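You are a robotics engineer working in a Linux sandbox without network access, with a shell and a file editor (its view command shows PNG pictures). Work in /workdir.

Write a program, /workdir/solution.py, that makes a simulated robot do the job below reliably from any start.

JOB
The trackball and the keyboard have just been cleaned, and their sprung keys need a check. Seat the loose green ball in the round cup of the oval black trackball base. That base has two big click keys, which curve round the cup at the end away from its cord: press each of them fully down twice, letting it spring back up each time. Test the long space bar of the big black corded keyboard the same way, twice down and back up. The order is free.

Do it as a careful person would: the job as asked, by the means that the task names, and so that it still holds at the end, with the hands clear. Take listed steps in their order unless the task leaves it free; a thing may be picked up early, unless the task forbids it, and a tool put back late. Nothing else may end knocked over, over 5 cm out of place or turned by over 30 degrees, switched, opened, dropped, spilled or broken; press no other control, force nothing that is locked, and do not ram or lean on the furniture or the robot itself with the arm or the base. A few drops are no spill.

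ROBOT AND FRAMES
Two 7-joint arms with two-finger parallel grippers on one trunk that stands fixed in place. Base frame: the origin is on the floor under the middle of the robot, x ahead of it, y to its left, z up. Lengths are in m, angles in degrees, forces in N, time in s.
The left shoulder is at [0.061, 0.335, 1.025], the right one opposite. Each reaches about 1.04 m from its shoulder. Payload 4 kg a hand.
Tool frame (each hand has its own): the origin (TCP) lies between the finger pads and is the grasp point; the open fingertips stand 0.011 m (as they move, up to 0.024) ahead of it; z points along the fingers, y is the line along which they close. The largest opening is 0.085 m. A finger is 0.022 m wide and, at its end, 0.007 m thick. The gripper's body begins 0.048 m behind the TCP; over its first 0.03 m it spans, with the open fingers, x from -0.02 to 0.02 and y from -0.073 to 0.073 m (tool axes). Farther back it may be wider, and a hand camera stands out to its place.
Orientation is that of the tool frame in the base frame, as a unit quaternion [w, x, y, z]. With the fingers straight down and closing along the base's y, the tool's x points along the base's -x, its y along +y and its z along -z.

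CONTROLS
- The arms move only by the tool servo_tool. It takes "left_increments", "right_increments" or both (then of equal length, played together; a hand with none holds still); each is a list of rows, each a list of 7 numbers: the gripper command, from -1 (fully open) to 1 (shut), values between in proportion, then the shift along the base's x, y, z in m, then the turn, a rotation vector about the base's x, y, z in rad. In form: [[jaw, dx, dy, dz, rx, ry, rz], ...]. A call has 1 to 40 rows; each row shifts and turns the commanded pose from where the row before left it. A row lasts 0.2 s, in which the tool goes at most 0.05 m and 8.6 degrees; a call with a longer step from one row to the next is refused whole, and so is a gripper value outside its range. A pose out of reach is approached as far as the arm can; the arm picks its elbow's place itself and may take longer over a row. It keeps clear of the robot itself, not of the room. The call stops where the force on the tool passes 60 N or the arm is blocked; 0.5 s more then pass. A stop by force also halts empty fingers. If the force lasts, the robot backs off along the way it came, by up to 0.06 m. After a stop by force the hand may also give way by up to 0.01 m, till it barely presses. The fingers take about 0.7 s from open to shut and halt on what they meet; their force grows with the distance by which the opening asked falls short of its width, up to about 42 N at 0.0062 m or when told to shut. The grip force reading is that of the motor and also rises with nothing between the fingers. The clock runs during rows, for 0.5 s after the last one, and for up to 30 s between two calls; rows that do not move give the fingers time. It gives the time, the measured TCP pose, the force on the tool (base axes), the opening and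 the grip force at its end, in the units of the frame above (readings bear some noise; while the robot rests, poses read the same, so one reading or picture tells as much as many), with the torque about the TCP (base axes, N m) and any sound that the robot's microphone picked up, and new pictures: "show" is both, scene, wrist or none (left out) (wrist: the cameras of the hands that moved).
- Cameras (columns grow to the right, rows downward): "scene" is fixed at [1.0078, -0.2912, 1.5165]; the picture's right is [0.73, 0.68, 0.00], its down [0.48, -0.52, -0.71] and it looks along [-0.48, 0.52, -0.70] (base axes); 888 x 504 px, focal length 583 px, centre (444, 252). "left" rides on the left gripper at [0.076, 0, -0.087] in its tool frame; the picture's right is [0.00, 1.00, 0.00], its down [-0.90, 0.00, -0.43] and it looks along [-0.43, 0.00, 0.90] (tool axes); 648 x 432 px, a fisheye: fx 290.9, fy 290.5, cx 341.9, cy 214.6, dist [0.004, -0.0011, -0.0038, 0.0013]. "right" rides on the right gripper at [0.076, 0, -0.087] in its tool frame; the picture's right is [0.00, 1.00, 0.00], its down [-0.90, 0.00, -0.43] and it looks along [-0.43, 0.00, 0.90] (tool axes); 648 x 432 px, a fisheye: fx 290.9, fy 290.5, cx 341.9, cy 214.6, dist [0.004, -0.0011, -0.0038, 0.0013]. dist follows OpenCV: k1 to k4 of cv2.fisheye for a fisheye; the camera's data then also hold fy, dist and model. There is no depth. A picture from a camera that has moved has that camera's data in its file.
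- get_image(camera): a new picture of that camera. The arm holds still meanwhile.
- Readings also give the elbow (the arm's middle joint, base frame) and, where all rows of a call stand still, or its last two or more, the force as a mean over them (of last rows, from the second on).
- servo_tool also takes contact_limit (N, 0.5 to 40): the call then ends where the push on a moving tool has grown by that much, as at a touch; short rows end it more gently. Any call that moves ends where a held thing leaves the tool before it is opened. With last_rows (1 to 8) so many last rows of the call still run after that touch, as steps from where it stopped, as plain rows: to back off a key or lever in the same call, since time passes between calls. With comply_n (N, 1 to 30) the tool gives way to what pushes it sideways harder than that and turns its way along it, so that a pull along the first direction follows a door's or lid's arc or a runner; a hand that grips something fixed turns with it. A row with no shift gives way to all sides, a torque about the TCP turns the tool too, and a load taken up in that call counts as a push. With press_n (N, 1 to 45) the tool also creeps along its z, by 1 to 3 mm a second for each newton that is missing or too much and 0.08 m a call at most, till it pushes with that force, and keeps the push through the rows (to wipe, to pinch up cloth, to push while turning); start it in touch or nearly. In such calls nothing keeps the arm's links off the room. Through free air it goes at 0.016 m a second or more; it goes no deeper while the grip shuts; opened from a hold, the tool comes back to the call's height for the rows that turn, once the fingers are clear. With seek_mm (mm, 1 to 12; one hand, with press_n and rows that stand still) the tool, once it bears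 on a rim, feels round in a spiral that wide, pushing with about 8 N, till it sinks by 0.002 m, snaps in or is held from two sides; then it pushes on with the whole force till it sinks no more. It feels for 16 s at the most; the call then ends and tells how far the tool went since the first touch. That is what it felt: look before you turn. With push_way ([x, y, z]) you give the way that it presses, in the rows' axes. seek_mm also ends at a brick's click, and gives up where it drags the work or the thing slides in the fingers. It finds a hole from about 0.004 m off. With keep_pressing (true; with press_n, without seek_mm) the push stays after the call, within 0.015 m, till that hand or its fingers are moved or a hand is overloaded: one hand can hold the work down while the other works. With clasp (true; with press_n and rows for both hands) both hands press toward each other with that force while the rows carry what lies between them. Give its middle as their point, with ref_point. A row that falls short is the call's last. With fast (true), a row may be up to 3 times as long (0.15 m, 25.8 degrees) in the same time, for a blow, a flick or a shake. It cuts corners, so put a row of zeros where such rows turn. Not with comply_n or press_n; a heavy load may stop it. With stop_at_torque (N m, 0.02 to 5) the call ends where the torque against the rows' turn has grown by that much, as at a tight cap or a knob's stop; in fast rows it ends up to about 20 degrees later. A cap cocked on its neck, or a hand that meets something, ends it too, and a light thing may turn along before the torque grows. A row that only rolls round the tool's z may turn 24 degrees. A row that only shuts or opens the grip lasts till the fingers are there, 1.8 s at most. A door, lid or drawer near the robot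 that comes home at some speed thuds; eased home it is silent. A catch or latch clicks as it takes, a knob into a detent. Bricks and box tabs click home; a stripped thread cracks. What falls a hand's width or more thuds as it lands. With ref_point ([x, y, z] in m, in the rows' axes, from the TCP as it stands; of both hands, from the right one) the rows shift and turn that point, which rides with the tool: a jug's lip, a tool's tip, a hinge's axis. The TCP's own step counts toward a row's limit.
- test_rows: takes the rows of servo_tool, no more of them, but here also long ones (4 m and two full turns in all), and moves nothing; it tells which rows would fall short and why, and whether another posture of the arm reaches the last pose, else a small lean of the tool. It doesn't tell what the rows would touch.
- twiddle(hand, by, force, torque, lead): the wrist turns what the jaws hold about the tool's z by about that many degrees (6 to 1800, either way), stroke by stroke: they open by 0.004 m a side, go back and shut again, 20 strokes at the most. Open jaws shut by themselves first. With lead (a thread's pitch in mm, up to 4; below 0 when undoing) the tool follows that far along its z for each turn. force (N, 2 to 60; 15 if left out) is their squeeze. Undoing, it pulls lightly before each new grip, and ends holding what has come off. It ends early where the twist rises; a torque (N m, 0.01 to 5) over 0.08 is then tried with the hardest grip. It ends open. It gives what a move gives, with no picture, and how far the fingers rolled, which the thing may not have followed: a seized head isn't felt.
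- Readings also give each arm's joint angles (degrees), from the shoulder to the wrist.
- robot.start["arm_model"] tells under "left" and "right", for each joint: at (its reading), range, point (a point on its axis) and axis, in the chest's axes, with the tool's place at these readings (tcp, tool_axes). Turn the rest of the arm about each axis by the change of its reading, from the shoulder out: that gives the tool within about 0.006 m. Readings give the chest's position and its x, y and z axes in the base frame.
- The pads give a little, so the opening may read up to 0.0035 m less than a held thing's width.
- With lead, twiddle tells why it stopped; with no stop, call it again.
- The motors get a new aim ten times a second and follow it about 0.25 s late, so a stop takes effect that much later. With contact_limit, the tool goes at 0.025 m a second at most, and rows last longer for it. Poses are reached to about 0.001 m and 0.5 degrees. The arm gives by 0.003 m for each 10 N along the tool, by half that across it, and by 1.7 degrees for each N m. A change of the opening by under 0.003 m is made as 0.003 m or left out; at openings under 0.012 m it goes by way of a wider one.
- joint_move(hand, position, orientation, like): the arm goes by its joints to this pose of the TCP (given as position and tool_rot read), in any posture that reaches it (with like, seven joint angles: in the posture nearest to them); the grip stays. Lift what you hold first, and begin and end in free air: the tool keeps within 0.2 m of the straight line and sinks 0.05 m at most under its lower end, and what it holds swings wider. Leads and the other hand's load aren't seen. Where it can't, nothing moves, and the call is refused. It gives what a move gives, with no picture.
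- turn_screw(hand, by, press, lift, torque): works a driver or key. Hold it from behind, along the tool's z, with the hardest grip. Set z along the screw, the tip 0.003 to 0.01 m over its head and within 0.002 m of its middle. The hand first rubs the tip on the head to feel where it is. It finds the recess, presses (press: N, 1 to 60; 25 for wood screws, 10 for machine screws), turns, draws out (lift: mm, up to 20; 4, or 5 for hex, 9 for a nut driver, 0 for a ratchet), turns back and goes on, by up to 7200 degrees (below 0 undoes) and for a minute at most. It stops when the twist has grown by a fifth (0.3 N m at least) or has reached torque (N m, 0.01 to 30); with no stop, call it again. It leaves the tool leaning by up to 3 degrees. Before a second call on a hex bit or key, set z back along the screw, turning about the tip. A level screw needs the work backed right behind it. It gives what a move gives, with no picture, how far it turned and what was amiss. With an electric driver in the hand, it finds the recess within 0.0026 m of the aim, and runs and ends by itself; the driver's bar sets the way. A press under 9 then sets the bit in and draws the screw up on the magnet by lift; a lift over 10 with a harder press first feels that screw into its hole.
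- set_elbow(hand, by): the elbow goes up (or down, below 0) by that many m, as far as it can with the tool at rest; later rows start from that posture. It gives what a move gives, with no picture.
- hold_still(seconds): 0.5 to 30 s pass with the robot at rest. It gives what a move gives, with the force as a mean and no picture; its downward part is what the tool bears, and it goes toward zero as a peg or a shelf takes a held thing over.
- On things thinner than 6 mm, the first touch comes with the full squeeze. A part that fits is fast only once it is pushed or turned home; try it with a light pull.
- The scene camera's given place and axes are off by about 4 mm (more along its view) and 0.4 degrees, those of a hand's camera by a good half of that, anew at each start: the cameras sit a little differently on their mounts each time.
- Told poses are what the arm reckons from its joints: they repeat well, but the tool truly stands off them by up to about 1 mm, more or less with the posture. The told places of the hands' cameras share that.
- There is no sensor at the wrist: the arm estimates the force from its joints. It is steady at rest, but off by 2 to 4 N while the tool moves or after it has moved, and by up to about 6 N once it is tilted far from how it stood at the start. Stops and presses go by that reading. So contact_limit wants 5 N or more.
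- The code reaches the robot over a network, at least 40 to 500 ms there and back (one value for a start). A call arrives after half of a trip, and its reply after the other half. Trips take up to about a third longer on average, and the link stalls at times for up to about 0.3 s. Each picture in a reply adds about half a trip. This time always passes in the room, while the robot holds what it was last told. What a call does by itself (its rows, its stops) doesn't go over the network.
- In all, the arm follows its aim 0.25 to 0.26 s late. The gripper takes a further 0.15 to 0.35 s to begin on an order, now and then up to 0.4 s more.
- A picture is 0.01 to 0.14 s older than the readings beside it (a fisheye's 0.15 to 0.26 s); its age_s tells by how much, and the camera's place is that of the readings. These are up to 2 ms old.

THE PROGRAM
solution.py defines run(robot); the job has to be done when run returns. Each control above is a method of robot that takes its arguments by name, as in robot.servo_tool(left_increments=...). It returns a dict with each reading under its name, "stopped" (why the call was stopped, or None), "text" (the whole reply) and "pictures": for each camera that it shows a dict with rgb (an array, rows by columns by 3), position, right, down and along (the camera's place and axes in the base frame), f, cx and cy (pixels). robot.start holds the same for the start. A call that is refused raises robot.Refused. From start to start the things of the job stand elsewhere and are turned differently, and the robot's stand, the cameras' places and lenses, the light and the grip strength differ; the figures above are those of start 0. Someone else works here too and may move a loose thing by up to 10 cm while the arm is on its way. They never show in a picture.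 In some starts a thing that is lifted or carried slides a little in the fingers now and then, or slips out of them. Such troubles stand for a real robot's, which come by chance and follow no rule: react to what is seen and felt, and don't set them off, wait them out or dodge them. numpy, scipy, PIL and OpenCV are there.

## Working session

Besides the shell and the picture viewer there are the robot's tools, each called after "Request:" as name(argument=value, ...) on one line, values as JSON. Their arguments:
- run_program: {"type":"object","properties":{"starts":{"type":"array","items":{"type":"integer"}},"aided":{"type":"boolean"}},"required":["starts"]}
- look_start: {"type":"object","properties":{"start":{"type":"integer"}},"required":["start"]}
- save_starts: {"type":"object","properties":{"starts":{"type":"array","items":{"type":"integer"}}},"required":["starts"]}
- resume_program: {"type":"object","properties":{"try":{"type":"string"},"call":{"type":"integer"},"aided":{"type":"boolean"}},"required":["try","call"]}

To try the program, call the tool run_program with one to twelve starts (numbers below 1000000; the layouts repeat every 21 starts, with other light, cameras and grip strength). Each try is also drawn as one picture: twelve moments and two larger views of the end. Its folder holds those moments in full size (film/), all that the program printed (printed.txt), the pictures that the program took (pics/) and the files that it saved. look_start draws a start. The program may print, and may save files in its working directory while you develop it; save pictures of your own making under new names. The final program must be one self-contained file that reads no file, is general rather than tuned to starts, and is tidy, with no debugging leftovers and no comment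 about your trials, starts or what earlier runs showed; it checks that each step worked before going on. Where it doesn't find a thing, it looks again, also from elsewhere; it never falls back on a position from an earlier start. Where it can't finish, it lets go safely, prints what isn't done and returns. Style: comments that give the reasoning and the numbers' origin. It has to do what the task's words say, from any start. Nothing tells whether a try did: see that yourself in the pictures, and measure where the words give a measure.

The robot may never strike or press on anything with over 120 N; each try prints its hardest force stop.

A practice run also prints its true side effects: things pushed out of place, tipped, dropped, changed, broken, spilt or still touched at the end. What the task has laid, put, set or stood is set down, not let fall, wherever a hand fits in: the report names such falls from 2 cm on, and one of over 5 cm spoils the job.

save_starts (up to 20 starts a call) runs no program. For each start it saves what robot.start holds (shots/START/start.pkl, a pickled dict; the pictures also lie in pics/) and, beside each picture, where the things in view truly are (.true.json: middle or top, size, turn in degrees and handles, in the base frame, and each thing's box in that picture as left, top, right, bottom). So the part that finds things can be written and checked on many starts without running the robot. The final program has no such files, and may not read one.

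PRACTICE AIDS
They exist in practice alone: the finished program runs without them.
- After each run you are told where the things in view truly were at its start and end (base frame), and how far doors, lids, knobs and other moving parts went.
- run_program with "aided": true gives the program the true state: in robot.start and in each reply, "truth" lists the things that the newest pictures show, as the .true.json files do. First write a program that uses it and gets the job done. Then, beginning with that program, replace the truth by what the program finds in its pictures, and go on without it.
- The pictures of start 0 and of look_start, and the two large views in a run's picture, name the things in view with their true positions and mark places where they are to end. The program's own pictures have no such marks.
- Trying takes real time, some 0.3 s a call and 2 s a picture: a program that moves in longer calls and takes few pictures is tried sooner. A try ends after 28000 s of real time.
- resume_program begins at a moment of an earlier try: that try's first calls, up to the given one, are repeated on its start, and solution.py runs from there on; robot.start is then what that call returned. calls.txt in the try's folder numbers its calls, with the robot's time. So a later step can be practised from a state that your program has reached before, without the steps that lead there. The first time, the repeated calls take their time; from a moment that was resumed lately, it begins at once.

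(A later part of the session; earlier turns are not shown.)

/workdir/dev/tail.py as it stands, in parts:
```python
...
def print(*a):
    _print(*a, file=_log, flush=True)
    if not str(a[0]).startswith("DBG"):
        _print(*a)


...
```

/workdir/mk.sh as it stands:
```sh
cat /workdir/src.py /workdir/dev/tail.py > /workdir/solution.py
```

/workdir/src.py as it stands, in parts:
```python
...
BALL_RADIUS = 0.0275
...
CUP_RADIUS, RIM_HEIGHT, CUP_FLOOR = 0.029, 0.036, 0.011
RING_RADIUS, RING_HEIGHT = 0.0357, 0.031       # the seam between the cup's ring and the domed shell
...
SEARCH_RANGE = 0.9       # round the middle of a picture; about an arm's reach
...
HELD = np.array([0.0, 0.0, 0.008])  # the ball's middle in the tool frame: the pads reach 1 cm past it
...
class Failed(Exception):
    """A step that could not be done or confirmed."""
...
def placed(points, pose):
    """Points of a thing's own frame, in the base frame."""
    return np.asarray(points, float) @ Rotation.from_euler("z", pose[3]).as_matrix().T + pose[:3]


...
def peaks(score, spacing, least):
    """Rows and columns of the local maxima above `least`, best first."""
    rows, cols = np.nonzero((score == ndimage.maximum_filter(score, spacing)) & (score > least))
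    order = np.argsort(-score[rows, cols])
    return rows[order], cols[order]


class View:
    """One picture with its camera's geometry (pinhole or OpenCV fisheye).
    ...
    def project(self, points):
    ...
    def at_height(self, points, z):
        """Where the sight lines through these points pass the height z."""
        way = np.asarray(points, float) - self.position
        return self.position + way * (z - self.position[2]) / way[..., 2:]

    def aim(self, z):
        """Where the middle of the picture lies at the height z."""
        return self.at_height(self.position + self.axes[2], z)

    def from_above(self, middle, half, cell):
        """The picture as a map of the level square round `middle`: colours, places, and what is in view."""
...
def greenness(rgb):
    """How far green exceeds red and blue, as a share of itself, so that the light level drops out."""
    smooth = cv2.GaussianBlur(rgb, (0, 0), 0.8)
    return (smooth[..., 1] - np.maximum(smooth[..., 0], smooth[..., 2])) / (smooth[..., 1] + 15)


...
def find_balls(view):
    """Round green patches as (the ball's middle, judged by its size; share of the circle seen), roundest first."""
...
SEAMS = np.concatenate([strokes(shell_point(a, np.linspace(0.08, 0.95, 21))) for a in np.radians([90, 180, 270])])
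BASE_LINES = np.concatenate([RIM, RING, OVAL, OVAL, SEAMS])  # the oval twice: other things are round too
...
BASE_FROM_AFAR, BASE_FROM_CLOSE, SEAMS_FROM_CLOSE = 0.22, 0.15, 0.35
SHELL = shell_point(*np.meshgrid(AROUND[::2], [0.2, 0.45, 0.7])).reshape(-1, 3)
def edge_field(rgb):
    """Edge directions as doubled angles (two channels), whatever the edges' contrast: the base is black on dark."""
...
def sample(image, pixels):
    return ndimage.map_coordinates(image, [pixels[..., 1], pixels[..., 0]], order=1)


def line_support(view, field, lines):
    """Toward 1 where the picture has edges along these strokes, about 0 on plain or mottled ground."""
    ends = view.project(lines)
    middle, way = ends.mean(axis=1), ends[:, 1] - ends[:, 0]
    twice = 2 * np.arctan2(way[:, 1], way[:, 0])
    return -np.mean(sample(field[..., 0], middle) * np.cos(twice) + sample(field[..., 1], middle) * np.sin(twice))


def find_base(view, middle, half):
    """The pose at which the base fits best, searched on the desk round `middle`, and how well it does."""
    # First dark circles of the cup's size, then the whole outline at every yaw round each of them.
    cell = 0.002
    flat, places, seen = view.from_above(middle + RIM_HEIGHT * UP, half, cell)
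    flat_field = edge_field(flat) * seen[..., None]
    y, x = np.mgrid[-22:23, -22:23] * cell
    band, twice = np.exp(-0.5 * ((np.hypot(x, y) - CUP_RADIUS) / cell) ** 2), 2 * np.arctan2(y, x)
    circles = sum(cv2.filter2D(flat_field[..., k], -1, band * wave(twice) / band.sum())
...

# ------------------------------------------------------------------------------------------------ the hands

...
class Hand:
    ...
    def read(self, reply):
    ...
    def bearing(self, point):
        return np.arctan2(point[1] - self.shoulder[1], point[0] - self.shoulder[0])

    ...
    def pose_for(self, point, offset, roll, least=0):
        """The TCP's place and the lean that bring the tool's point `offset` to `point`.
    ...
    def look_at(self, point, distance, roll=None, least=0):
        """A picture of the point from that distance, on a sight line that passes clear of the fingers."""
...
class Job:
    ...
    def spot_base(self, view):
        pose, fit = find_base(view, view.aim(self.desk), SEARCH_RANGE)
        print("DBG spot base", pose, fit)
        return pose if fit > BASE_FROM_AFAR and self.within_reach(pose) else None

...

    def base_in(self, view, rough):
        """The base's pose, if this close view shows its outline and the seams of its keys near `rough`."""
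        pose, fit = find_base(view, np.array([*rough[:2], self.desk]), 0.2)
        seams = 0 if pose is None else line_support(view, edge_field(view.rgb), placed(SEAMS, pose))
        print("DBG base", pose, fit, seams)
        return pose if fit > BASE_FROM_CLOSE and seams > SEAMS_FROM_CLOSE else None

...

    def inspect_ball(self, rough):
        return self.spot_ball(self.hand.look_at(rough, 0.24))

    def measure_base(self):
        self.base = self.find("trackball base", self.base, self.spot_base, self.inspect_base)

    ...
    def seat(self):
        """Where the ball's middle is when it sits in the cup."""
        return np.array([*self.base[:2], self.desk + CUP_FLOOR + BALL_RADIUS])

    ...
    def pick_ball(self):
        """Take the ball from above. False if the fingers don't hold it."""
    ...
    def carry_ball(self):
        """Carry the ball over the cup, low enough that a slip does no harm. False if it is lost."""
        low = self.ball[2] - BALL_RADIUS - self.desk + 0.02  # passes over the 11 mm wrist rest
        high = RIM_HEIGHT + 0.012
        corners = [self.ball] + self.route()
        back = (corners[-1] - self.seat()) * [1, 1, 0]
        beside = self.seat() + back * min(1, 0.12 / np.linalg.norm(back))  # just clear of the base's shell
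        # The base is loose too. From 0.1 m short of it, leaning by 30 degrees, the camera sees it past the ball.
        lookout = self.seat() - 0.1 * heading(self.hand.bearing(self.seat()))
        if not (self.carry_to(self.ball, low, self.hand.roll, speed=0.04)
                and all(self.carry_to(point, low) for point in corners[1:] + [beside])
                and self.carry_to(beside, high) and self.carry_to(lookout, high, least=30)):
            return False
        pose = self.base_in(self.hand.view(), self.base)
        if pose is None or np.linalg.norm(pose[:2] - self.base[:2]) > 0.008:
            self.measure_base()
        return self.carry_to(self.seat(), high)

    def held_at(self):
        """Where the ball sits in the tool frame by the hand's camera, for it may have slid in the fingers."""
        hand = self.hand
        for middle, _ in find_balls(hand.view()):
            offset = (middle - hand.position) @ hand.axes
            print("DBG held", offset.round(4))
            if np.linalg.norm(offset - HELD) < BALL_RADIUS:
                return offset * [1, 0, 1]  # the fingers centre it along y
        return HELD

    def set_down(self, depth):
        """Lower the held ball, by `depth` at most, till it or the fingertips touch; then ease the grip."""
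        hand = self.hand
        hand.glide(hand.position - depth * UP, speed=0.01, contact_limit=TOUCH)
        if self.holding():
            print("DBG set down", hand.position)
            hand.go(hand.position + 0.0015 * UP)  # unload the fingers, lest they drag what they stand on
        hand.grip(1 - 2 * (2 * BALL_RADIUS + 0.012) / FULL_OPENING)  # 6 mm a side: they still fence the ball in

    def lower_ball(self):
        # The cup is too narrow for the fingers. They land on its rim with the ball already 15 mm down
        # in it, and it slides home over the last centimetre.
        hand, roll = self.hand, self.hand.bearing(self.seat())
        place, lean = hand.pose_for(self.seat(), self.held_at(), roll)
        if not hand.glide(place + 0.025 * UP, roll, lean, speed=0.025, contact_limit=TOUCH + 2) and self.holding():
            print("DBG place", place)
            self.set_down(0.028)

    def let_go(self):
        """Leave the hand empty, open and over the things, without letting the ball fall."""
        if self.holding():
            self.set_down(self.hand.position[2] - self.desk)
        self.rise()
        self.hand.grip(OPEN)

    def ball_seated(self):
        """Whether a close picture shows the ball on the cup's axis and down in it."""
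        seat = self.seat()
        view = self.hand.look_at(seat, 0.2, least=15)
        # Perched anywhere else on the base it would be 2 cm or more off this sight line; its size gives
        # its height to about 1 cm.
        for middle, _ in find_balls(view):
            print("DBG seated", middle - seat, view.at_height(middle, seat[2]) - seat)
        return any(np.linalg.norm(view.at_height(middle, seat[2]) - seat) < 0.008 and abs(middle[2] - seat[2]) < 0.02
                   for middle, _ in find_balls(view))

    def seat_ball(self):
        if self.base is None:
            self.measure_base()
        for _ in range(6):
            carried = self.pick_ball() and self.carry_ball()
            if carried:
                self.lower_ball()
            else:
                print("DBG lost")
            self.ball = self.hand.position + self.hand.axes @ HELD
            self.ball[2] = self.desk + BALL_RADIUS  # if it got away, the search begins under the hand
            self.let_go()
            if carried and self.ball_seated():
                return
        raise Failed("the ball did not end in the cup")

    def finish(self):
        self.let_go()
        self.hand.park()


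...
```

View /workdir/dev/a.png

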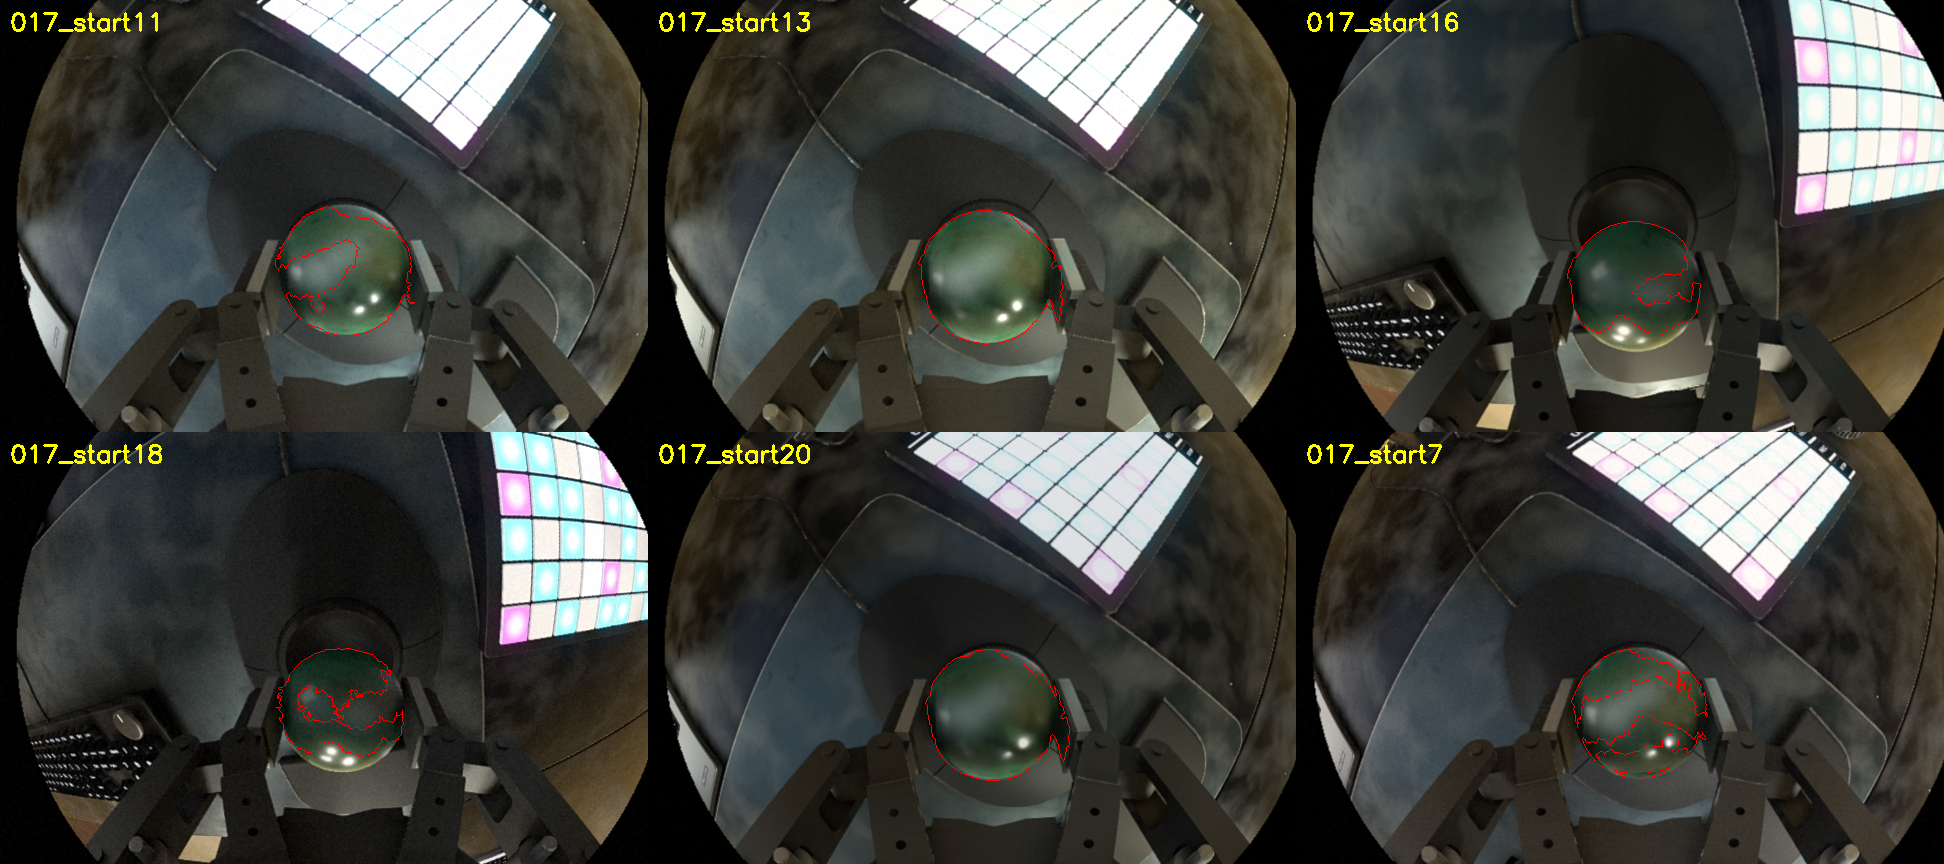

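```bash
cd /workdir && cat > dev/balldata.py <<'EOF'
import sys,pickle,re,glob,json,numpy as np
sys.path.insert(0,'/workdir')
def load():
    out=[]
    for d in sorted(glob.glob('/workdir/runs/0*_start*')):
        if int(d.split('/')[-1][:3])<15: continue
        try: pics=pickle.load(open(d+'/pics.pkl','rb'))
        except Exception: continue
        L=open(d+'/log.txt').read().splitlines()
        T={};n=None
        for l in L:
            m=re.match(r'DBG (\d+) ',l)
            if m: n=int(m.group(1))
            if 'truth ball [' in l: T[n]=np.array(json.loads(l.split('ball ')[1]))
        for k,c,p in pics:
            if k in T: out.append((d.split('/')[-1]+':%d'%k,p,T[k]))
    for s in range(200):
        try: st=pickle.load(open(f'/workdir/shots/{s}/start.pkl','rb'))
        except Exception: continue
        b=None
        for c in ['scene','left','right']:
            for t in json.load(open(f'/workdir/shots/{s}/pics/000_{c}.true.json'))['things']:
                if t['name']=='trackball ball': b=np.array(t['centre'])
        if b is not None:
            for c in ['scene','left','right']: out.append((f'shot{s}{c}',st['pictures'][c],b))
    return out
EOF
cat > dev/t9.py <<'EOF'
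import sys; sys.path.insert(0,'/workdir/dev')
from balldata import *
import src as S, cv2
np.set_printoptions(precision=3,suppress=True,linewidth=200)
D=load(); print(len(D))
tiles=[]
for name,p,b in D:
    v=S.View(p); dist=np.linalg.norm(b-v.position)
    if dist>0.3: continue
    px=v.project(b); r=v.focal[0]*np.arcsin(S.BALL_RADIUS/dist)
    if not(20<px[0]<620 and 20<px[1]<410): continue
    f=S.find_balls(v)
    e=None if not f else (f[0][0]-b)*1000
    if not f or f[0][1]<0.75 or np.linalg.norm(e)>8:
        print(name,round(dist,3),None if not f else (e.round(1),round(f[0][1],2)))
        M=cv2.getRotationMatrix2D(tuple(px),0,60/r); M[:,2]+=np.array([90,90])-px
        a=cv2.warpAffine(v.rgb,M,(180,180)); g=cv2.warpAffine(S.greenness(v.rgb),M,(180,180))
        g=cv2.applyColorMap(np.clip((g+0.1)/0.4*255,0,255).astype(np.uint8),cv2.COLORMAP_JET)[:,:,::-1]
        tiles.append(np.vstack([np.clip(a*1.6,0,255).astype(np.uint8),g]))
print(len(tiles))
tiles=tiles[:30]
while len(tiles)%10: tiles.append(tiles[0]*0)
cv2.imwrite('/workdir/dev/a.png',np.vstack([np.hstack(tiles[i:i+10]) for i in range(0,len(tiles),10)])[:,:,::-1])
EOF
python3 dev/t9.py
```

```text
270
015_start1:53 0.12 (array([-0.6,  3.2,  5.3]), np.float64(0.66))
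015_start1:61 0.199 (array([-0.3,  3.4, 12.1]), np.float64(0.84))
015_start3:54 0.126 (array([ -77.9, -243. , -958.6]), np.float64(1.16))
015_start5:7 0.273 (array([-0.9,  0.3,  1.4]), np.float64(0.71))
015_start5:54 0.122 (array([1.9, 1.1, 2.8]), np.float64(0.73))
015_start5:62 0.2 (array([0.7, 0.5, 9.8]), np.float64(0.84))
015_start8:55 0.123 (array([-1.9,  2. , -4.5]), np.float64(0.5))
016_start10:7 0.282 (array([-1.5, -6. , -9.4]), np.float64(0.48))
016_start10:51 0.121 (array([-1.1,  0.7, -3.4]), np.float64(0.47))
016_start10:55 0.122 (array([-0.6,  0.2, -3. ]), np.float64(0.62))
016_start10:58 0.121 (array([-0.4,  0.6, -2.7]), np.float64(0.71))
016_start12:53 0.122 (array([-2.1,  1.4,  0.5]), np.float64(0.54))
016_start12:57 0.121 (array([-2.2,  2.1, -0.4]), np.float64(0.65))
016_start12:60 0.121 (array([-0.8,  2.1,  1.8]), np.float64(0.53))
016_start12:69 0.2 (array([-1.9,  1.8,  7.8]), np.float64(0.87))
016_start7:51 0.122 (array([-290.7,  228.9, -526.7]), np.float64(0.64))
016_start7:56 0.122 (array([-1.1,  0.4, -1.8]), np.float64(0.53))
016_start7:59 0.123 None
016_start9:52 0.123 (array([-1.3, -2.8,  7.2]), np.float64(0.52))
016_start9:56 0.123 (array([-1. , -3.4,  2. ]), np.float64(0.55))
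016_start9:59 0.124 (array([-1.5, -2.7,  2.8]), np.float64(0.66))
016_start9:68 0.202 (array([-3.2, -2.5,  7.8]), np.float64(0.93))
017_start11:53 0.124 (array([ 1.8, -2. , -1. ]), np.float64(0.68))
017_start11:56 0.124 (array([ 2., -2.,  0.]), np.float64(0.7))
017_start13:54 0.123 (array([3.7, 0.8, 4.3]), np.float64(0.49))
017_start13:66 0.201 (array([2.7, 2.1, 8.2]), np.float64(0.83))
017_start16:11 0.279 (array([-2.4,  0.3, -0.1]), np.float64(0.66))
017_start16:15 0.25 (array([-1.5,  1.6,  2.4]), np.float64(0.46))
017_start16:57 0.123 (array([-2. ,  2.1, -1. ]), np.float64(0.6))
017_start18:57 0.125 (array([-2. ,  0.8, -6.9]), np.float64(0.56))
017_start20:8 0.295 (array([ 1.5,  1.1, -1.9]), np.float64(0.31))
017_start20:53 0.123 (array([ 0.1, -1. ,  0.9]), np.float64(0.49))
017_start20:56 0.124 (array([-0.1, -0.6,  0.2]), np.float64(0.66))
017_start7:53 0.122 (array([-0.6, -0.2, -5.1]), np.float64(0.56))
017_start7:56 0.122 (array([  0.8,   2.7, -18. ]), np.float64(0.37))
35
```

View /workdir/dev/a.png

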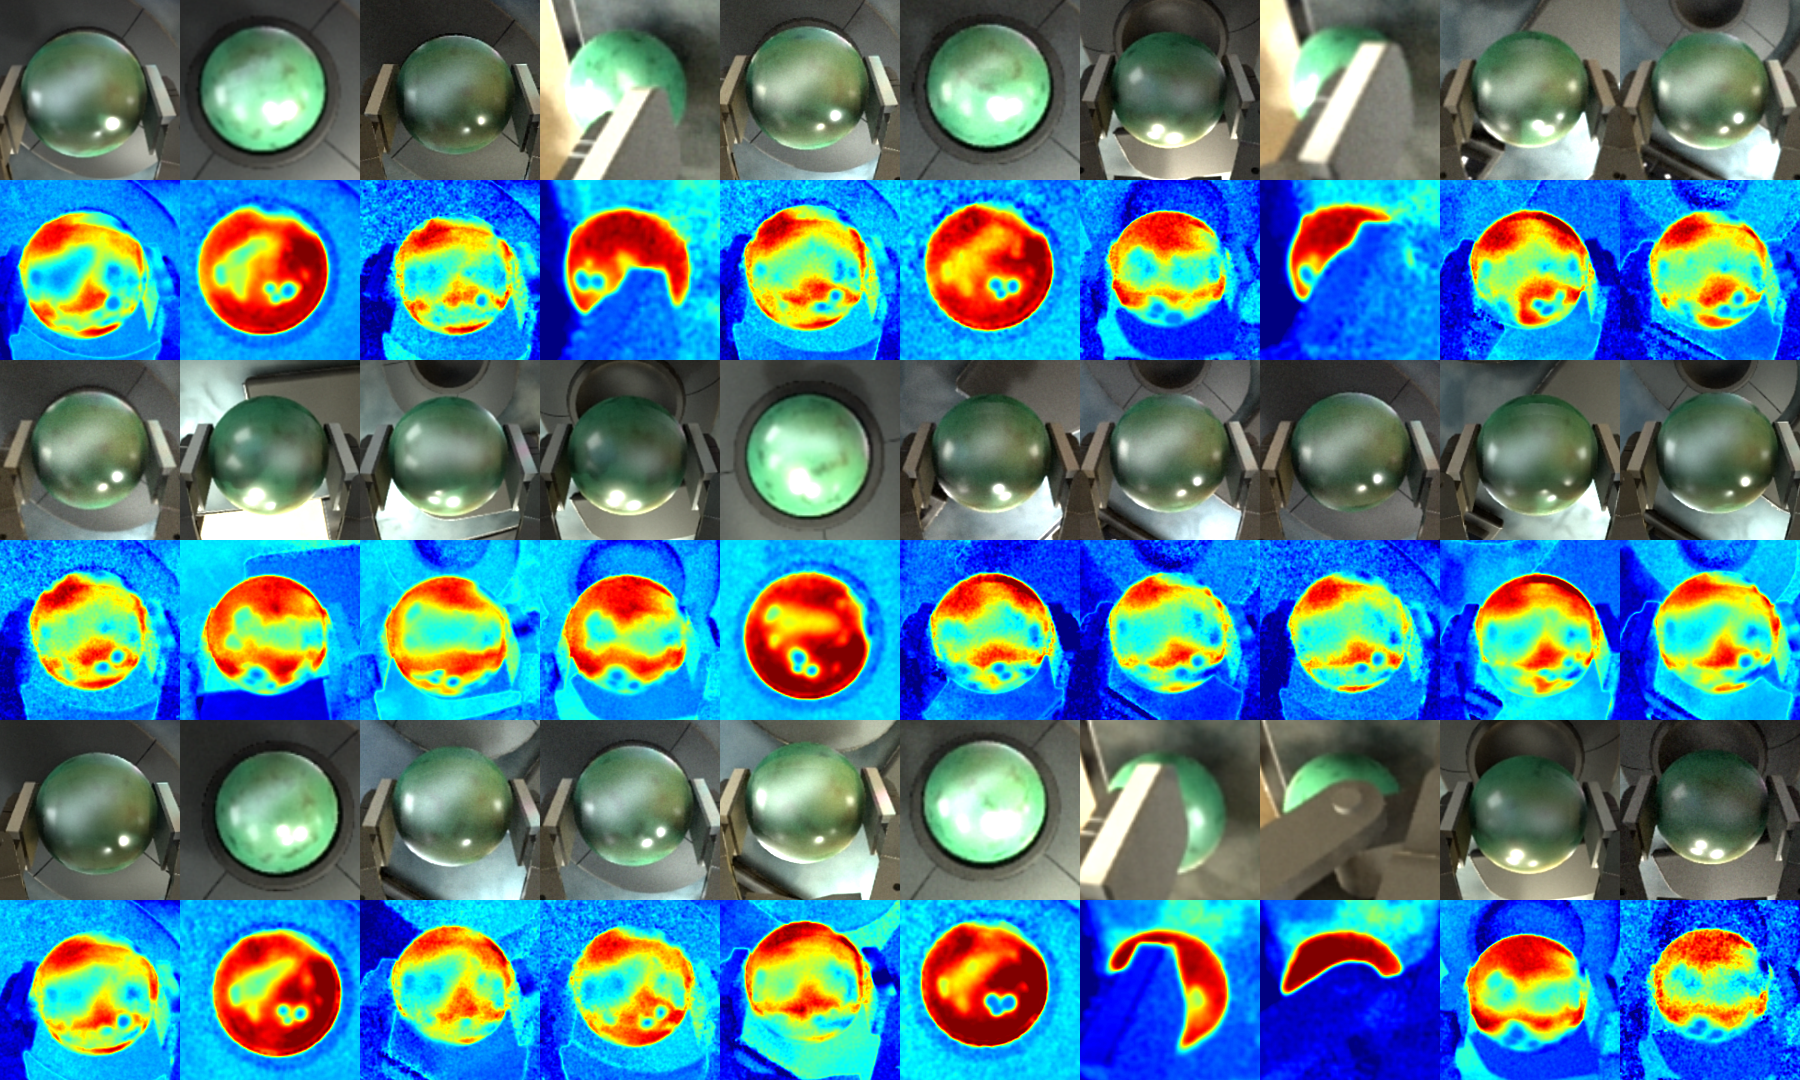

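```bash
cd /workdir && python3 - <<'EOF'
s=open('src.py').read()
a=s.index('def find_base(view, middle, half):'); b=s.index('# ------------------------------------------------------------------------------------------------ the hands')
s=s[:a]+'''def dark_circles(view, middle, half):
    """The places round `middle`, on its level, that look most like the empty cup's rim."""
    cell = 0.002
    flat, places, seen = view.from_above(middle, half, cell)
    field = edge_field(flat) * seen[..., None]
    y, x = np.mgrid[-22:23, -22:23] * cell
    band, twice = np.exp(-0.5 * ((np.hypot(x, y) - CUP_RADIUS) / cell) ** 2), 2 * np.arctan2(y, x)
    circles = sum(cv2.filter2D(field[..., k], -1, band * wave(twice) / band.sum())
                  for k, wave in enumerate((np.cos, np.sin)))
    black = ((flat.max(axis=2) < 130) & (greenness(flat) < 0.1)).astype(np.float32)
    rows, cols = peaks(circles * (cv2.blur(black, (int(2 * RING_RADIUS / cell),) * 2) > 0.85), 9, 0.05)
    return places[rows[:25], cols[:25]]


def find_base(view, cups, desk):
    """The pose at which the base fits best with its cup near one of these places, how well it does there,
    and how well the seams of its keys do by themselves."""
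    field, tone = edge_field(view.rgb), np.log(cv2.GaussianBlur(view.rgb.max(axis=2), (0, 0), 0.8) + 20)

    def fit(x):
        pose = np.insert(x, 2, desk)
        shell = sample(tone, view.project(placed(SHELL, pose)))
        patchy = np.mean(np.abs(shell - np.median(shell)) > 0.45)  # more than the shading of a plain dome
        return line_support(view, field, placed(BASE_LINES, pose)) - patchy

    def refine(guess):
        simplex = guess + np.vstack([np.zeros(3), np.diag([0.002, 0.002, 0.06])])
        return minimize(lambda x: -fit(x), guess, method="Nelder-Mead",
                        options={"initial_simplex": simplex, "xatol": 2e-4, "fatol": 1e-3}).x

    guesses = [max((np.array([*cup[:2], yaw]) for yaw in np.radians(np.arange(0, 360, 8))), key=fit) for cup in cups]
    if not guesses:
        return None, 0.0, 0.0
    best = max(map(refine, sorted(guesses, key=fit)[-4:]), key=fit)
    pose = np.insert(best, 2, desk)
    return pose, fit(best), line_support(view, field, placed(SEAMS, pose))


'''+s[b:]
s=s.replace('''        pose, fit = find_base(view, view.aim(self.desk), SEARCH_RANGE)
''','''        pose, fit, _ = find_base(view, dark_circles(view, view.aim(self.desk + RIM_HEIGHT), SEARCH_RANGE), self.desk)
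''')
a=s.index('    def base_in(self, view, rough):'); b=s.index('    def inspect_ball(self, rough):')
s=s[:a]+'''    def base_at(self, view, cups):
        """The base's pose, if this close view shows its outline and its keys' seams round one of these places."""
        pose, fit, seams = find_base(view, cups, self.desk)
        print("DBG base", pose, fit, seams)
        return pose if fit > BASE_FROM_CLOSE and seams > SEAMS_FROM_CLOSE else None

    def base_near(self, view, rough):
        return self.base_at(view, dark_circles(view, np.array([*rough[:2], self.desk + RIM_HEIGHT]), 0.2))

    def cup_views(self, rough):
        """Close pictures of the base. A slanting view shows the dome's edges best; glare may hide them from one side."""
        cup = np.array([*rough[:2], self.desk + RIM_HEIGHT])
        for distance, turn in ((0.22, 0), (0.28, 0.5)):
            yield self.hand.look_at(cup, distance, self.hand.bearing(cup) + turn, least=15)

    def inspect_base(self, rough):
        poses = (self.base_near(view, rough) for view in self.cup_views(rough))
        return next((pose for pose in poses if pose is not None), None)

'''+s[b:]
s=s.replace('pose = self.base_in(self.hand.view(), self.base)','pose = self.base_near(self.hand.view(), self.base)')
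a=s.index('    def held_at(self):'); b=s.index('    def set_down(self, depth):')
s=s[:a]+s[b:]
s=s.replace('hand.pose_for(self.seat(), self.held_at(), roll)','hand.pose_for(self.seat(), HELD, roll)')
a=s.index('    def ball_seated(self):'); b=s.index('    def seat_ball(self):')
s=s[:a]+'''    def ball_seated(self):
        """Whether a close picture shows the base, wherever it stands now, with the ball down in its cup."""
        level = self.seat()[2]
        for view in self.cup_views(self.base):
            for middle, _ in find_balls(view):
                ball = view.at_height(middle, level)
                pose = self.base_at(view, [ball]) if abs(middle[2] - level) < 0.025 else None  # by its size
                print("DBG seated", middle - self.seat(), None if pose is None else ball - pose[:3])
                # The cup leaves the ball 1.5 mm of play; perched anywhere else it would be 2 cm off or more.
                if pose is not None and np.linalg.norm(ball[:2] - pose[:2]) < 0.006:
                    return True
        return False

'''+s[b:]
open('src.py','w').write(s)
EOF
cat > dev/t10.py <<'EOF'
import sys; sys.path.insert(0,'/workdir/dev')
from balldata import *
import src as S, cv2
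np.set_printoptions(precision=4,suppress=True,linewidth=200)
for name,p,b in load():
    v=S.View(p); dist=np.linalg.norm(b-v.position)
    if dist>0.3 or 'shot' in name or dist<0.14: continue
    for m,rd in S.find_balls(v):
        ball=v.at_height(m,0.8025)
        if abs(m[2]-0.8025)>0.025: continue
        pose,fit,seams=S.find_base(v,[ball],0.764)
        print(name,'SEATED' if abs(b[2]-0.802)<0.002 else 'loose ',round(rd,2),round(m[2],3),(ball-pose[:3])[:2],round(fit,2),round(seams,2))
EOF
python3 dev/t10.py
```

```text
015_start1:7 loose  0.79 0.795 [-0.0013  0.0017] -0.22 -0.03
015_start1:10 loose  0.93 0.795 [-0.0012  0.0005] -0.12 0.18
015_start1:41 loose  1.0 0.796 [ 0.0014 -0.0011] 0.01 0.02
015_start1:44 loose  0.95 0.795 [ 0.0013 -0.001 ] -0.07 0.12
015_start1:61 SEATED 0.84 0.814 [-0.002   0.0015] 0.24 0.63
015_start3:7 loose  0.8 0.789 [-0.0024  0.002 ] -0.21 -0.01
015_start3:10 loose  1.06 0.788 [-0.0007  0.0009] -0.17 0.07
015_start3:42 loose  0.99 0.791 [-0.001  0.001] -0.05 0.02
015_start3:45 loose  0.97 0.788 [ 0.     -0.0016] -0.08 0.04
015_start3:62 SEATED 0.93 0.806 [-0.0017 -0.0013] 0.35 0.71
015_start5:7 loose  0.71 0.792 [-0.0004 -0.0004] -0.19 0.29
015_start5:10 loose  1.0 0.792 [-0.0008 -0.0002] -0.17 0.17
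015_start5:42 loose  1.0 0.794 [-0.0011  0.0009] -0.02 0.21
015_start5:45 loose  0.97 0.793 [-0.0002  0.0004] -0.16 -0.0
015_start5:62 SEATED 0.84 0.812 [-0.0007  0.0007] 0.28 0.67
015_start8:43 loose  0.96 0.791 [-0.0007 -0.0003] 0.05 0.07
015_start8:46 loose  0.93 0.788 [-0.0035  0.0021] -0.02 0.24
015_start8:63 SEATED 0.88 0.803 [-0.0001 -0.0004] 0.4 0.67
016_start10:7 loose  0.48 0.782 [-0.0049  0.0085] -0.09 0.06
016_start10:10 loose  1.03 0.79 [-0.0014  0.0002] -0.38 0.1
016_start10:14 loose  0.97 0.789 [ 0.0005 -0.0001] -0.48 0.02
016_start10:40 loose  1.01 0.793 [-0.0003  0.0005] -0.07 0.12
016_start10:43 loose  0.94 0.789 [-0.0007  0.0004] -0.15 0.11
016_start10:67 SEATED 0.85 0.809 [-0.0002 -0.0005] 0.3 0.54
016_start12:41 loose  0.99 0.794 [-0.0005  0.0009] -0.08 0.06
016_start12:44 loose  0.91 0.792 [-0.003   0.0021] -0.08 0.09
016_start12:69 SEATED 0.87 0.81 [-0.0007  0.0012] 0.31 0.72
016_start7:7 loose  0.82 0.79 [-0.0037  0.    ] -0.31 0.01
016_start7:10 loose  0.98 0.79 [-0.0011  0.0006] -0.13 0.04
016_start7:14 loose  0.98 0.791 [-0.0015  0.002 ] -0.13 0.13
016_start7:40 loose  1.01 0.791 [ 0.0013 -0.003 ] -0.05 0.11
016_start7:43 loose  0.99 0.79 [-0.0024 -0.0004] -0.1 -0.01
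016_start7:68 SEATED 0.89 0.809 [-0.0017  0.0003] 0.32 0.62
016_start9:7 loose  0.79 0.793 [-0.0006  0.0024] -0.33 0.12
016_start9:10 loose  1.03 0.792 [-0.0003  0.0011] -0.11 0.13
016_start9:14 loose  1.03 0.793 [0.0032 0.0003] -0.08 0.0
016_start9:41 loose  0.99 0.795 [-0.0034  0.0025] -0.05 0.17
016_start9:44 loose  1.01 0.792 [ 0.001  -0.0024] -0.08 0.12
016_start9:68 SEATED 0.93 0.81 [-0.0018  0.0003] 0.31 0.69
017_start11:8 loose  0.94 0.788 [0.0001 0.    ] -0.19 0.1
017_start11:11 loose  0.99 0.788 [ 0.0025 -0.0024] -0.17 0.15
017_start11:15 loose  1.0 0.789 [ 0.0003 -0.003 ] -0.2 0.11
017_start11:41 loose  0.99 0.791 [-0.0031  0.0018] -0.04 0.16
017_start11:44 loose  0.95 0.79 [ 0.0004 -0.    ] -0.23 0.11
017_start11:65 SEATED 0.83 0.807 [-0.0011 -0.0002] 0.32 0.62
017_start13:41 loose  1.0 0.791 [-0.0006  0.    ] -0.12 0.05
017_start13:44 loose  0.92 0.79 [-0.0006 -0.0021] -0.22 0.15
017_start13:66 SEATED 0.83 0.81 [-0.0005 -0.0009] 0.3 0.66
017_start16:8 loose  1.03 0.791 [ 0.0024 -0.0014] -0.48 -0.07
017_start16:11 loose  0.66 0.791 [-0.0055  0.0011] -0.1 0.12
017_start16:15 loose  0.46 0.793 [ 0.0008 -0.0003] -0.02 0.05
017_start16:42 loose  0.92 0.792 [-0.0002 -0.0008] -0.18 0.16
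017_start16:45 loose  0.9 0.788 [-0. -0.] -0.42 0.05
017_start16:66 SEATED 0.91 0.808 [-0.0004  0.0012] 0.37 0.71
017_start18:11 loose  0.51 0.788 [ 0.002 -0.004] -0.41 0.1
017_start18:15 loose  0.47 0.79 [-0.     -0.0043] -0.39 0.08
017_start18:42 loose  0.95 0.785 [-0.0022  0.0009] -0.03 0.16
017_start18:45 loose  0.97 0.785 [-0.002   0.0002] -0.16 0.19
017_start18:66 SEATED 0.91 0.803 [-0.0006 -0.0003] 0.37 0.59
017_start20:8 loose  0.31 0.789 [-0.0007 -0.001 ] -0.07 0.28
017_start20:11 loose  0.71 0.792 [ 0.0025 -0.0006] -0.55 -0.01
017_start20:15 loose  0.72 0.791 [0.0015 0.0001] -0.63 -0.0
017_start20:41 loose  1.02 0.794 [0.0025 0.0007] 0.0 0.11
017_start20:44 loose  0.97 0.79 [ 0.003 -0.002] -0.1 0.32
017_start20:65 SEATED 0.87 0.809 [-0.0008 -0.0005] 0.32 0.67
017_start7:8 loose  0.81 0.79 [-0.0016  0.002 ] -0.3 0.04
017_start7:11 loose  0.96 0.791 [-0.0011  0.0015] -0.13 0.04
017_start7:15 loose  0.94 0.791 [-0.0031 -0.0008] -0.12 0.2
017_start7:41 loose  1.01 0.792 [-0.0007  0.0003] -0.07 -0.04
017_start7:44 loose  0.99 0.79 [-0.0011  0.0012] -0.11 0.29
017_start7:65 SEATED 0.85 0.808 [-0.0013  0.0001] 0.33 0.62
```

```bash
cd /workdir && python3 - <<'EOF'
s=open('src.py').read()
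a=s.index('        for _ in range(6):\n            carried'); b=s.index('    def finish(self):')
s=s[:a]+'''        for _ in range(6):
            if self.pick_ball() and self.carry_ball():
                self.lower_ball()
            else:
                print("DBG lost")
            self.ball = self.hand.position + self.hand.axes @ HELD
            self.ball[2] = self.desk + BALL_RADIUS  # if it got away, the search begins under the hand
            self.let_go()
            if np.linalg.norm(self.ball[:2] - self.base[:2]) < 2 * CUP_RADIUS:  # it may even have slipped into it
                if self.ball_seated():
                    return
                self.measure_base()
        raise Failed("the ball did not end in the cup")

'''+s[b:]
open('src.py','w').write(s)
EOF
sh mk.sh; python3 -m pyflakes src.py 2>/dev/null; echo ok
```

```text
ok
```

Request:
run_program(starts=[14,15,17,19,21,22,23,24,25,26,27,35], aided=true)

```text
start 14: the program ran to its end; ended at 142 s after 68 calls; force stops 0; side effects: none; picture: runs/018_start14/film.png
truly, at the start (base frame, m): trackball ball middle [0.382, 0.447, 0.791], turned -129.0 degrees; trackball cup top [0.923, 0.172, 0.775], turned -45.0 degrees; right click key middle [0.913, 0.127, 0.783], slid to -0.0 (shut 0.0, open 0.001); left click key middle [0.877, 0.173, 0.783], slid to -0.0 (shut 0.0, open 0.001); space key middle [0.522, 0.43, 0.788], slid to -0.0 (shut 0.0, open 0.004); alt key middle [0.473, 0.482, 0.788], slid to -0.0 (shut 0.0, open 0.004); system key middle [0.457, 0.499, 0.788], slid to -0.0 (shut 0.0, open 0.004); letter x key middle [0.495, 0.487, 0.789], slid to -0.0 (shut 0.0, open 0.004); letter z key middle [0.482, 0.5, 0.789], slid to -0.0 (shut 0.0,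 open 0.004); letter c key middle [0.508, 0.473, 0.789], slid to -0.0 (shut 0.0, open 0.004); control key middle [0.44, 0.517, 0.788], slid to -0.0 (shut 0.0, open 0.004); letter v key middle [0.521, 0.459, 0.789], slid to -0.0 (shut 0.0, open 0.004); shift key middle [0.461, 0.523, 0.789], slid to -0.0 (shut 0.0, open 0.004); letter s key middle [0.503, 0.507, 0.79], slid to -0.0 (shut 0.0, open 0.004); letter d key middle [0.516, 0.493, 0.79], slid to -0.0 (shut 0.0, open 0.004); letter a key middle [0.489, 0.52, 0.79], slid to -0.0 (shut 0.0, open 0.004)
truly, at the end (base frame, m): trackball ball middle [0.922, 0.171, 0.802], turned -158.0 degrees; trackball cup top [0.922, 0.172, 0.775], turned -45.0 degrees; right click key middle [0.911, 0.127, 0.783], slid to -0.0 (shut 0.0, open 0.001); left click key middle [0.875, 0.173, 0.783], slid to -0.0 (shut 0.0, open 0.001); space key middle [0.522, 0.43, 0.788], slid to -0.0 (shut 0.0, open 0.004); control key middle [0.44, 0.517, 0.788], slid to -0.0 (shut 0.0, open 0.004); system key middle [0.457, 0.499, 0.788], slid to -0.0 (shut 0.0, open 0.004); shift key middle [0.461, 0.523, 0.789], slid to -0.0 (shut 0.0, open 0.004); alt key middle [0.473, 0.482, 0.788], slid to -0.0 (shut 0.0, open 0.004); caps key middle [0.471, 0.539, 0.79], slid to -0.0 (shut 0.0, open 0.004); letter z key middle [0.482, 0.5, 0.789], slid to -0.0 (shut 0.0, open 0.004); letter a key middle [0.489, 0.52, 0.79], slid to -0.0 (shut 0.0, open 0.004); tab key middle [0.484, 0.554, 0.791], slid to -0.0 (shut 0.0, open 0.004); letter x key middle [0.495, 0.487, 0.789], slid to -0.0 (shut 0.0, open 0.004); letter s key middle [0.503, 0.507, 0.79], slid to -0.0 (shut 0.0, open 0.004); letter q key middle [0.5, 0.537, 0.791], slid to -0.0 (shut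 0.0, open 0.004)
truly, parts that move: right click key slides from 0 (shut) to 1 (open) mm: -0 at the start, -0 to -0 on the way, -0 at the end; left click key slides from 0 (shut) to 1 (open) mm: -0 at the start, -0 to -0 on the way, -0 at the end; space key slides from 0 (shut) to 4 (open) mm: -0 at the start, -0 to -0 on the way, -0 at the end; alt key slides from 0 (shut) to 4 (open) mm: -0 at the start, -0 to -0 on the way, -0 at the end; system key slides from 0 (shut) to 4 (open) mm: -0 at the start, -0 to -0 on the way, -0 at the end; letter x key slides from 0 (shut) to 4 (open) mm: -0 at the start, -0 to -0 on the way, -0 at the end; letter z key slides from 0 (shut) to 4 (open) mm: -0 at the start, -0 to -0 on the way, -0 at the end; letter c key slides from 0 (shut) to 4 (open) mm: -0 at the start, -0 to -0 on the way, -0 at the end
done: space bar pressed twice
done: left click key pressed twice
done: right click key pressed twice
done: ball seated
done: hands clear

start 15: the program ran to its end; ended at 137 s after 64 calls; force stops 0; side effects: none; picture: runs/018_start15/film.png
truly, at the start (base frame, m): trackball ball middle [0.411, 0.358, 0.791], turned -147.0 degrees; trackball cup top [0.888, 0.137, 0.775], turned -45.0 degrees; right click key middle [0.877, 0.091, 0.783], slid to -0.0 (shut 0.0, open 0.001); left click key middle [0.841, 0.138, 0.783], slid to -0.0 (shut 0.0, open 0.001); space key middle [0.487, 0.395, 0.788], slid to -0.0 (shut 0.0, open 0.004); letter v key middle [0.486, 0.424, 0.789], slid to -0.0 (shut 0.0, open 0.004); letter c key middle [0.473, 0.438, 0.789], slid to -0.0 (shut 0.0, open 0.004); letter b key middle [0.499, 0.41, 0.789], slid to -0.0 (shut 0.0, open 0.004); letter f key middle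 [0.493, 0.444, 0.79], slid to -0.0 (shut 0.0, open 0.004); letter g key middle [0.506, 0.43, 0.79], slid to -0.0 (shut 0.0, open 0.004); letter d key middle [0.48, 0.458, 0.79], slid to -0.0 (shut 0.0, open 0.004); letter x key middle [0.46, 0.451, 0.789], slid to -0.0 (shut 0.0, open 0.004); letter h key middle [0.519, 0.416, 0.79], slid to -0.0 (shut 0.0, open 0.004); letter n key middle [0.512, 0.396, 0.789], slid to -0.0 (shut 0.0, open 0.004); letter t key middle [0.517, 0.447, 0.791], slid to -0.0 (shut 0.0, open 0.004); letter r key middle [0.504, 0.46, 0.791], slid to -0.0 (shut 0.0, open 0.004)
truly, at the end (base frame, m): trackball ball middle [0.887, 0.138, 0.802], turned -176.0 degrees; trackball cup top [0.888, 0.137, 0.775], turned -45.0 degrees; right click key middle [0.878, 0.091, 0.783], slid to -0.0 (shut 0.0, open 0.001); left click key middle [0.842, 0.138, 0.783], slid to -0.0 (shut 0.0, open 0.001); space key middle [0.487, 0.395, 0.788], slid to -0.0 (shut 0.0, open 0.004); control key middle [0.405, 0.481, 0.788], slid to -0.0 (shut 0.0, open 0.004); shift key middle [0.425, 0.488, 0.789], slid to -0.0 (shut 0.0, open 0.004); system key middle [0.421, 0.464, 0.788], slid to -0.0 (shut 0.0, open 0.004); caps key middle [0.436, 0.504, 0.79], slid to -0.0 (shut 0.0, open 0.004); alt key middle [0.438, 0.447, 0.788], slid to -0.0 (shut 0.0, open 0.004); tab key middle [0.448, 0.519, 0.791], slid to -0.0 (shut 0.0, open 0.004); letter z key middle [0.447, 0.465, 0.789], slid to -0.0 (shut 0.0, open 0.004); letter a key middle [0.454, 0.485, 0.79], slid to -0.0 (shut 0.0, open 0.004); backtick key middle [0.459, 0.536, 0.792], slid to -0.0 (shut 0.0, open 0.004); letter q key middle [0.465, 0.502, 0.791], slid to -0.0 (shut 0.0, open 0.004); letter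 x key middle [0.46, 0.451, 0.789], slid to -0.0 (shut 0.0, open 0.004)
truly, parts that move: right click key slides from 0 (shut) to 1 (open) mm: -0 at the start, -0 to -0 on the way, -0 at the end; left click key slides from 0 (shut) to 1 (open) mm: -0 at the start, -0 to -0 on the way, -0 at the end; space key slides from 0 (shut) to 4 (open) mm: -0 at the start, -0 to -0 on the way, -0 at the end; letter v key slides from 0 (shut) to 4 (open) mm: -0 at the start, -0 to -0 on the way, -0 at the end; letter c key slides from 0 (shut) to 4 (open) mm: -0 at the start, -0 to -0 on the way, -0 at the end; letter b key slides from 0 (shut) to 4 (open) mm: -0 at the start, -0 to -0 on the way, -0 at the end; letter f key slides from 0 (shut) to 4 (open) mm: -0 at the start, -0 to -0 on the way, -0 at the end; letter g key slides from 0 (shut) to 4 (open) mm: -0 at the start, -0 to -0 on the way, -0 at the end
done: space bar pressed twice
done: left click key pressed twice
done: right click key pressed twice
done: ball seated
done: hands clear

start 17: the program ran to its end; ended at 160 s after 66 calls; force stops 0; side effects: none; picture: runs/018_start17/film.png
truly, at the start (base frame, m): trackball ball middle [0.373, 0.586, 0.791], turned 88.0 degrees; trackball cup top [0.888, 0.137, 0.775], turned -45.0 degrees; right click key middle [0.877, 0.091, 0.783], slid to -0.0 (shut 0.0, open 0.001); left click key middle [0.841, 0.138, 0.783], slid to -0.0 (shut 0.0, open 0.001); space key middle [0.487, 0.395, 0.788], slid to -0.0 (shut 0.0, open 0.004); escape key middle [0.476, 0.552, 0.793], slid to -0.0 (shut 0.0, open 0.004); f-one key middle [0.502, 0.525, 0.793], slid to -0.0 (shut 0.0, open 0.004); backtick key middle [0.459, 0.536, 0.792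], slid to -0.0 (shut 0.0, open 0.004); one key middle [0.472, 0.522, 0.792], slid to -0.0 (shut 0.0, open 0.004); f-two key middle [0.515, 0.511, 0.793], slid to -0.0 (shut 0.0, open 0.004); two key middle [0.485, 0.508, 0.792], slid to -0.0 (shut 0.0, open 0.004); tab key middle [0.448, 0.519, 0.791], slid to -0.0 (shut 0.0, open 0.004); letter q key middle [0.464, 0.502, 0.791], slid to -0.0 (shut 0.0, open 0.004); three key middle [0.498, 0.494, 0.792], slid to -0.0 (shut 0.0, open 0.004); f-three key middle [0.528, 0.497, 0.793], slid to -0.0 (shut 0.0, open 0.004); letter w key middle [0.478, 0.488, 0.791], slid to -0.0 (shut 0.0, open 0.004)
truly, at the end (base frame, m): trackball ball middle [0.887, 0.137, 0.802], turned 72.0 degrees; trackball cup top [0.888, 0.137, 0.775], turned -45.0 degrees; right click key middle [0.878, 0.091, 0.783], slid to -0.0 (shut 0.0, open 0.001); left click key middle [0.842, 0.137, 0.783], slid to -0.0 (shut 0.0, open 0.001); space key middle [0.487, 0.395, 0.788], slid to -0.0 (shut 0.0, open 0.004); control key middle [0.405, 0.481, 0.788], slid to -0.0 (shut 0.0, open 0.004); shift key middle [0.425, 0.488, 0.789], slid to -0.0 (shut 0.0, open 0.004); system key middle [0.421, 0.464, 0.788], slid to -0.0 (shut 0.0, open 0.004); caps key middle [0.436, 0.504, 0.79], slid to -0.0 (shut 0.0, open 0.004); alt key middle [0.438, 0.447, 0.788], slid to -0.0 (shut 0.0, open 0.004); tab key middle [0.448, 0.519, 0.791], slid to -0.0 (shut 0.0, open 0.004); letter z key middle [0.447, 0.465, 0.789], slid to -0.0 (shut 0.0, open 0.004); letter a key middle [0.454, 0.485, 0.79], slid to -0.0 (shut 0.0, open 0.004); backtick key middle [0.459, 0.536, 0.792], slid to -0.0 (shut 0.0, open 0.004); letter q key middle [0.465, 0.502, 0.791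], slid to -0.0 (shut 0.0, open 0.004); letter x key middle [0.46, 0.451, 0.789], slid to -0.0 (shut 0.0, open 0.004)
truly, parts that move: right click key slides from 0 (shut) to 1 (open) mm: -0 at the start, -0 to -0 on the way, -0 at the end; left click key slides from 0 (shut) to 1 (open) mm: -0 at the start, -0 to -0 on the way, -0 at the end; space key slides from 0 (shut) to 4 (open) mm: -0 at the start, -0 to -0 on the way, -0 at the end; escape key slides from 0 (shut) to 4 (open) mm: -0 at the start, -0 to -0 on the way, -0 at the end; f-one key slides from 0 (shut) to 4 (open) mm: -0 at the start, -0 to -0 on the way, -0 at the end; backtick key slides from 0 (shut) to 4 (open) mm: -0 at the start, -0 to -0 on the way, -0 at the end; one key slides from 0 (shut) to 4 (open) mm: -0 at the start, -0 to -0 on the way, -0 at the end; f-two key slides from 0 (shut) to 4 (open) mm: -0 at the start, -0 to -0 on the way, -0 at the end
done: space bar pressed twice
done: left click key pressed twice
done: right click key pressed twice
done: ball seated
done: hands clear

start 19: the program ran to its end; ended at 155 s after 65 calls; force stops 0; side effects: none; picture: runs/018_start19/film.png
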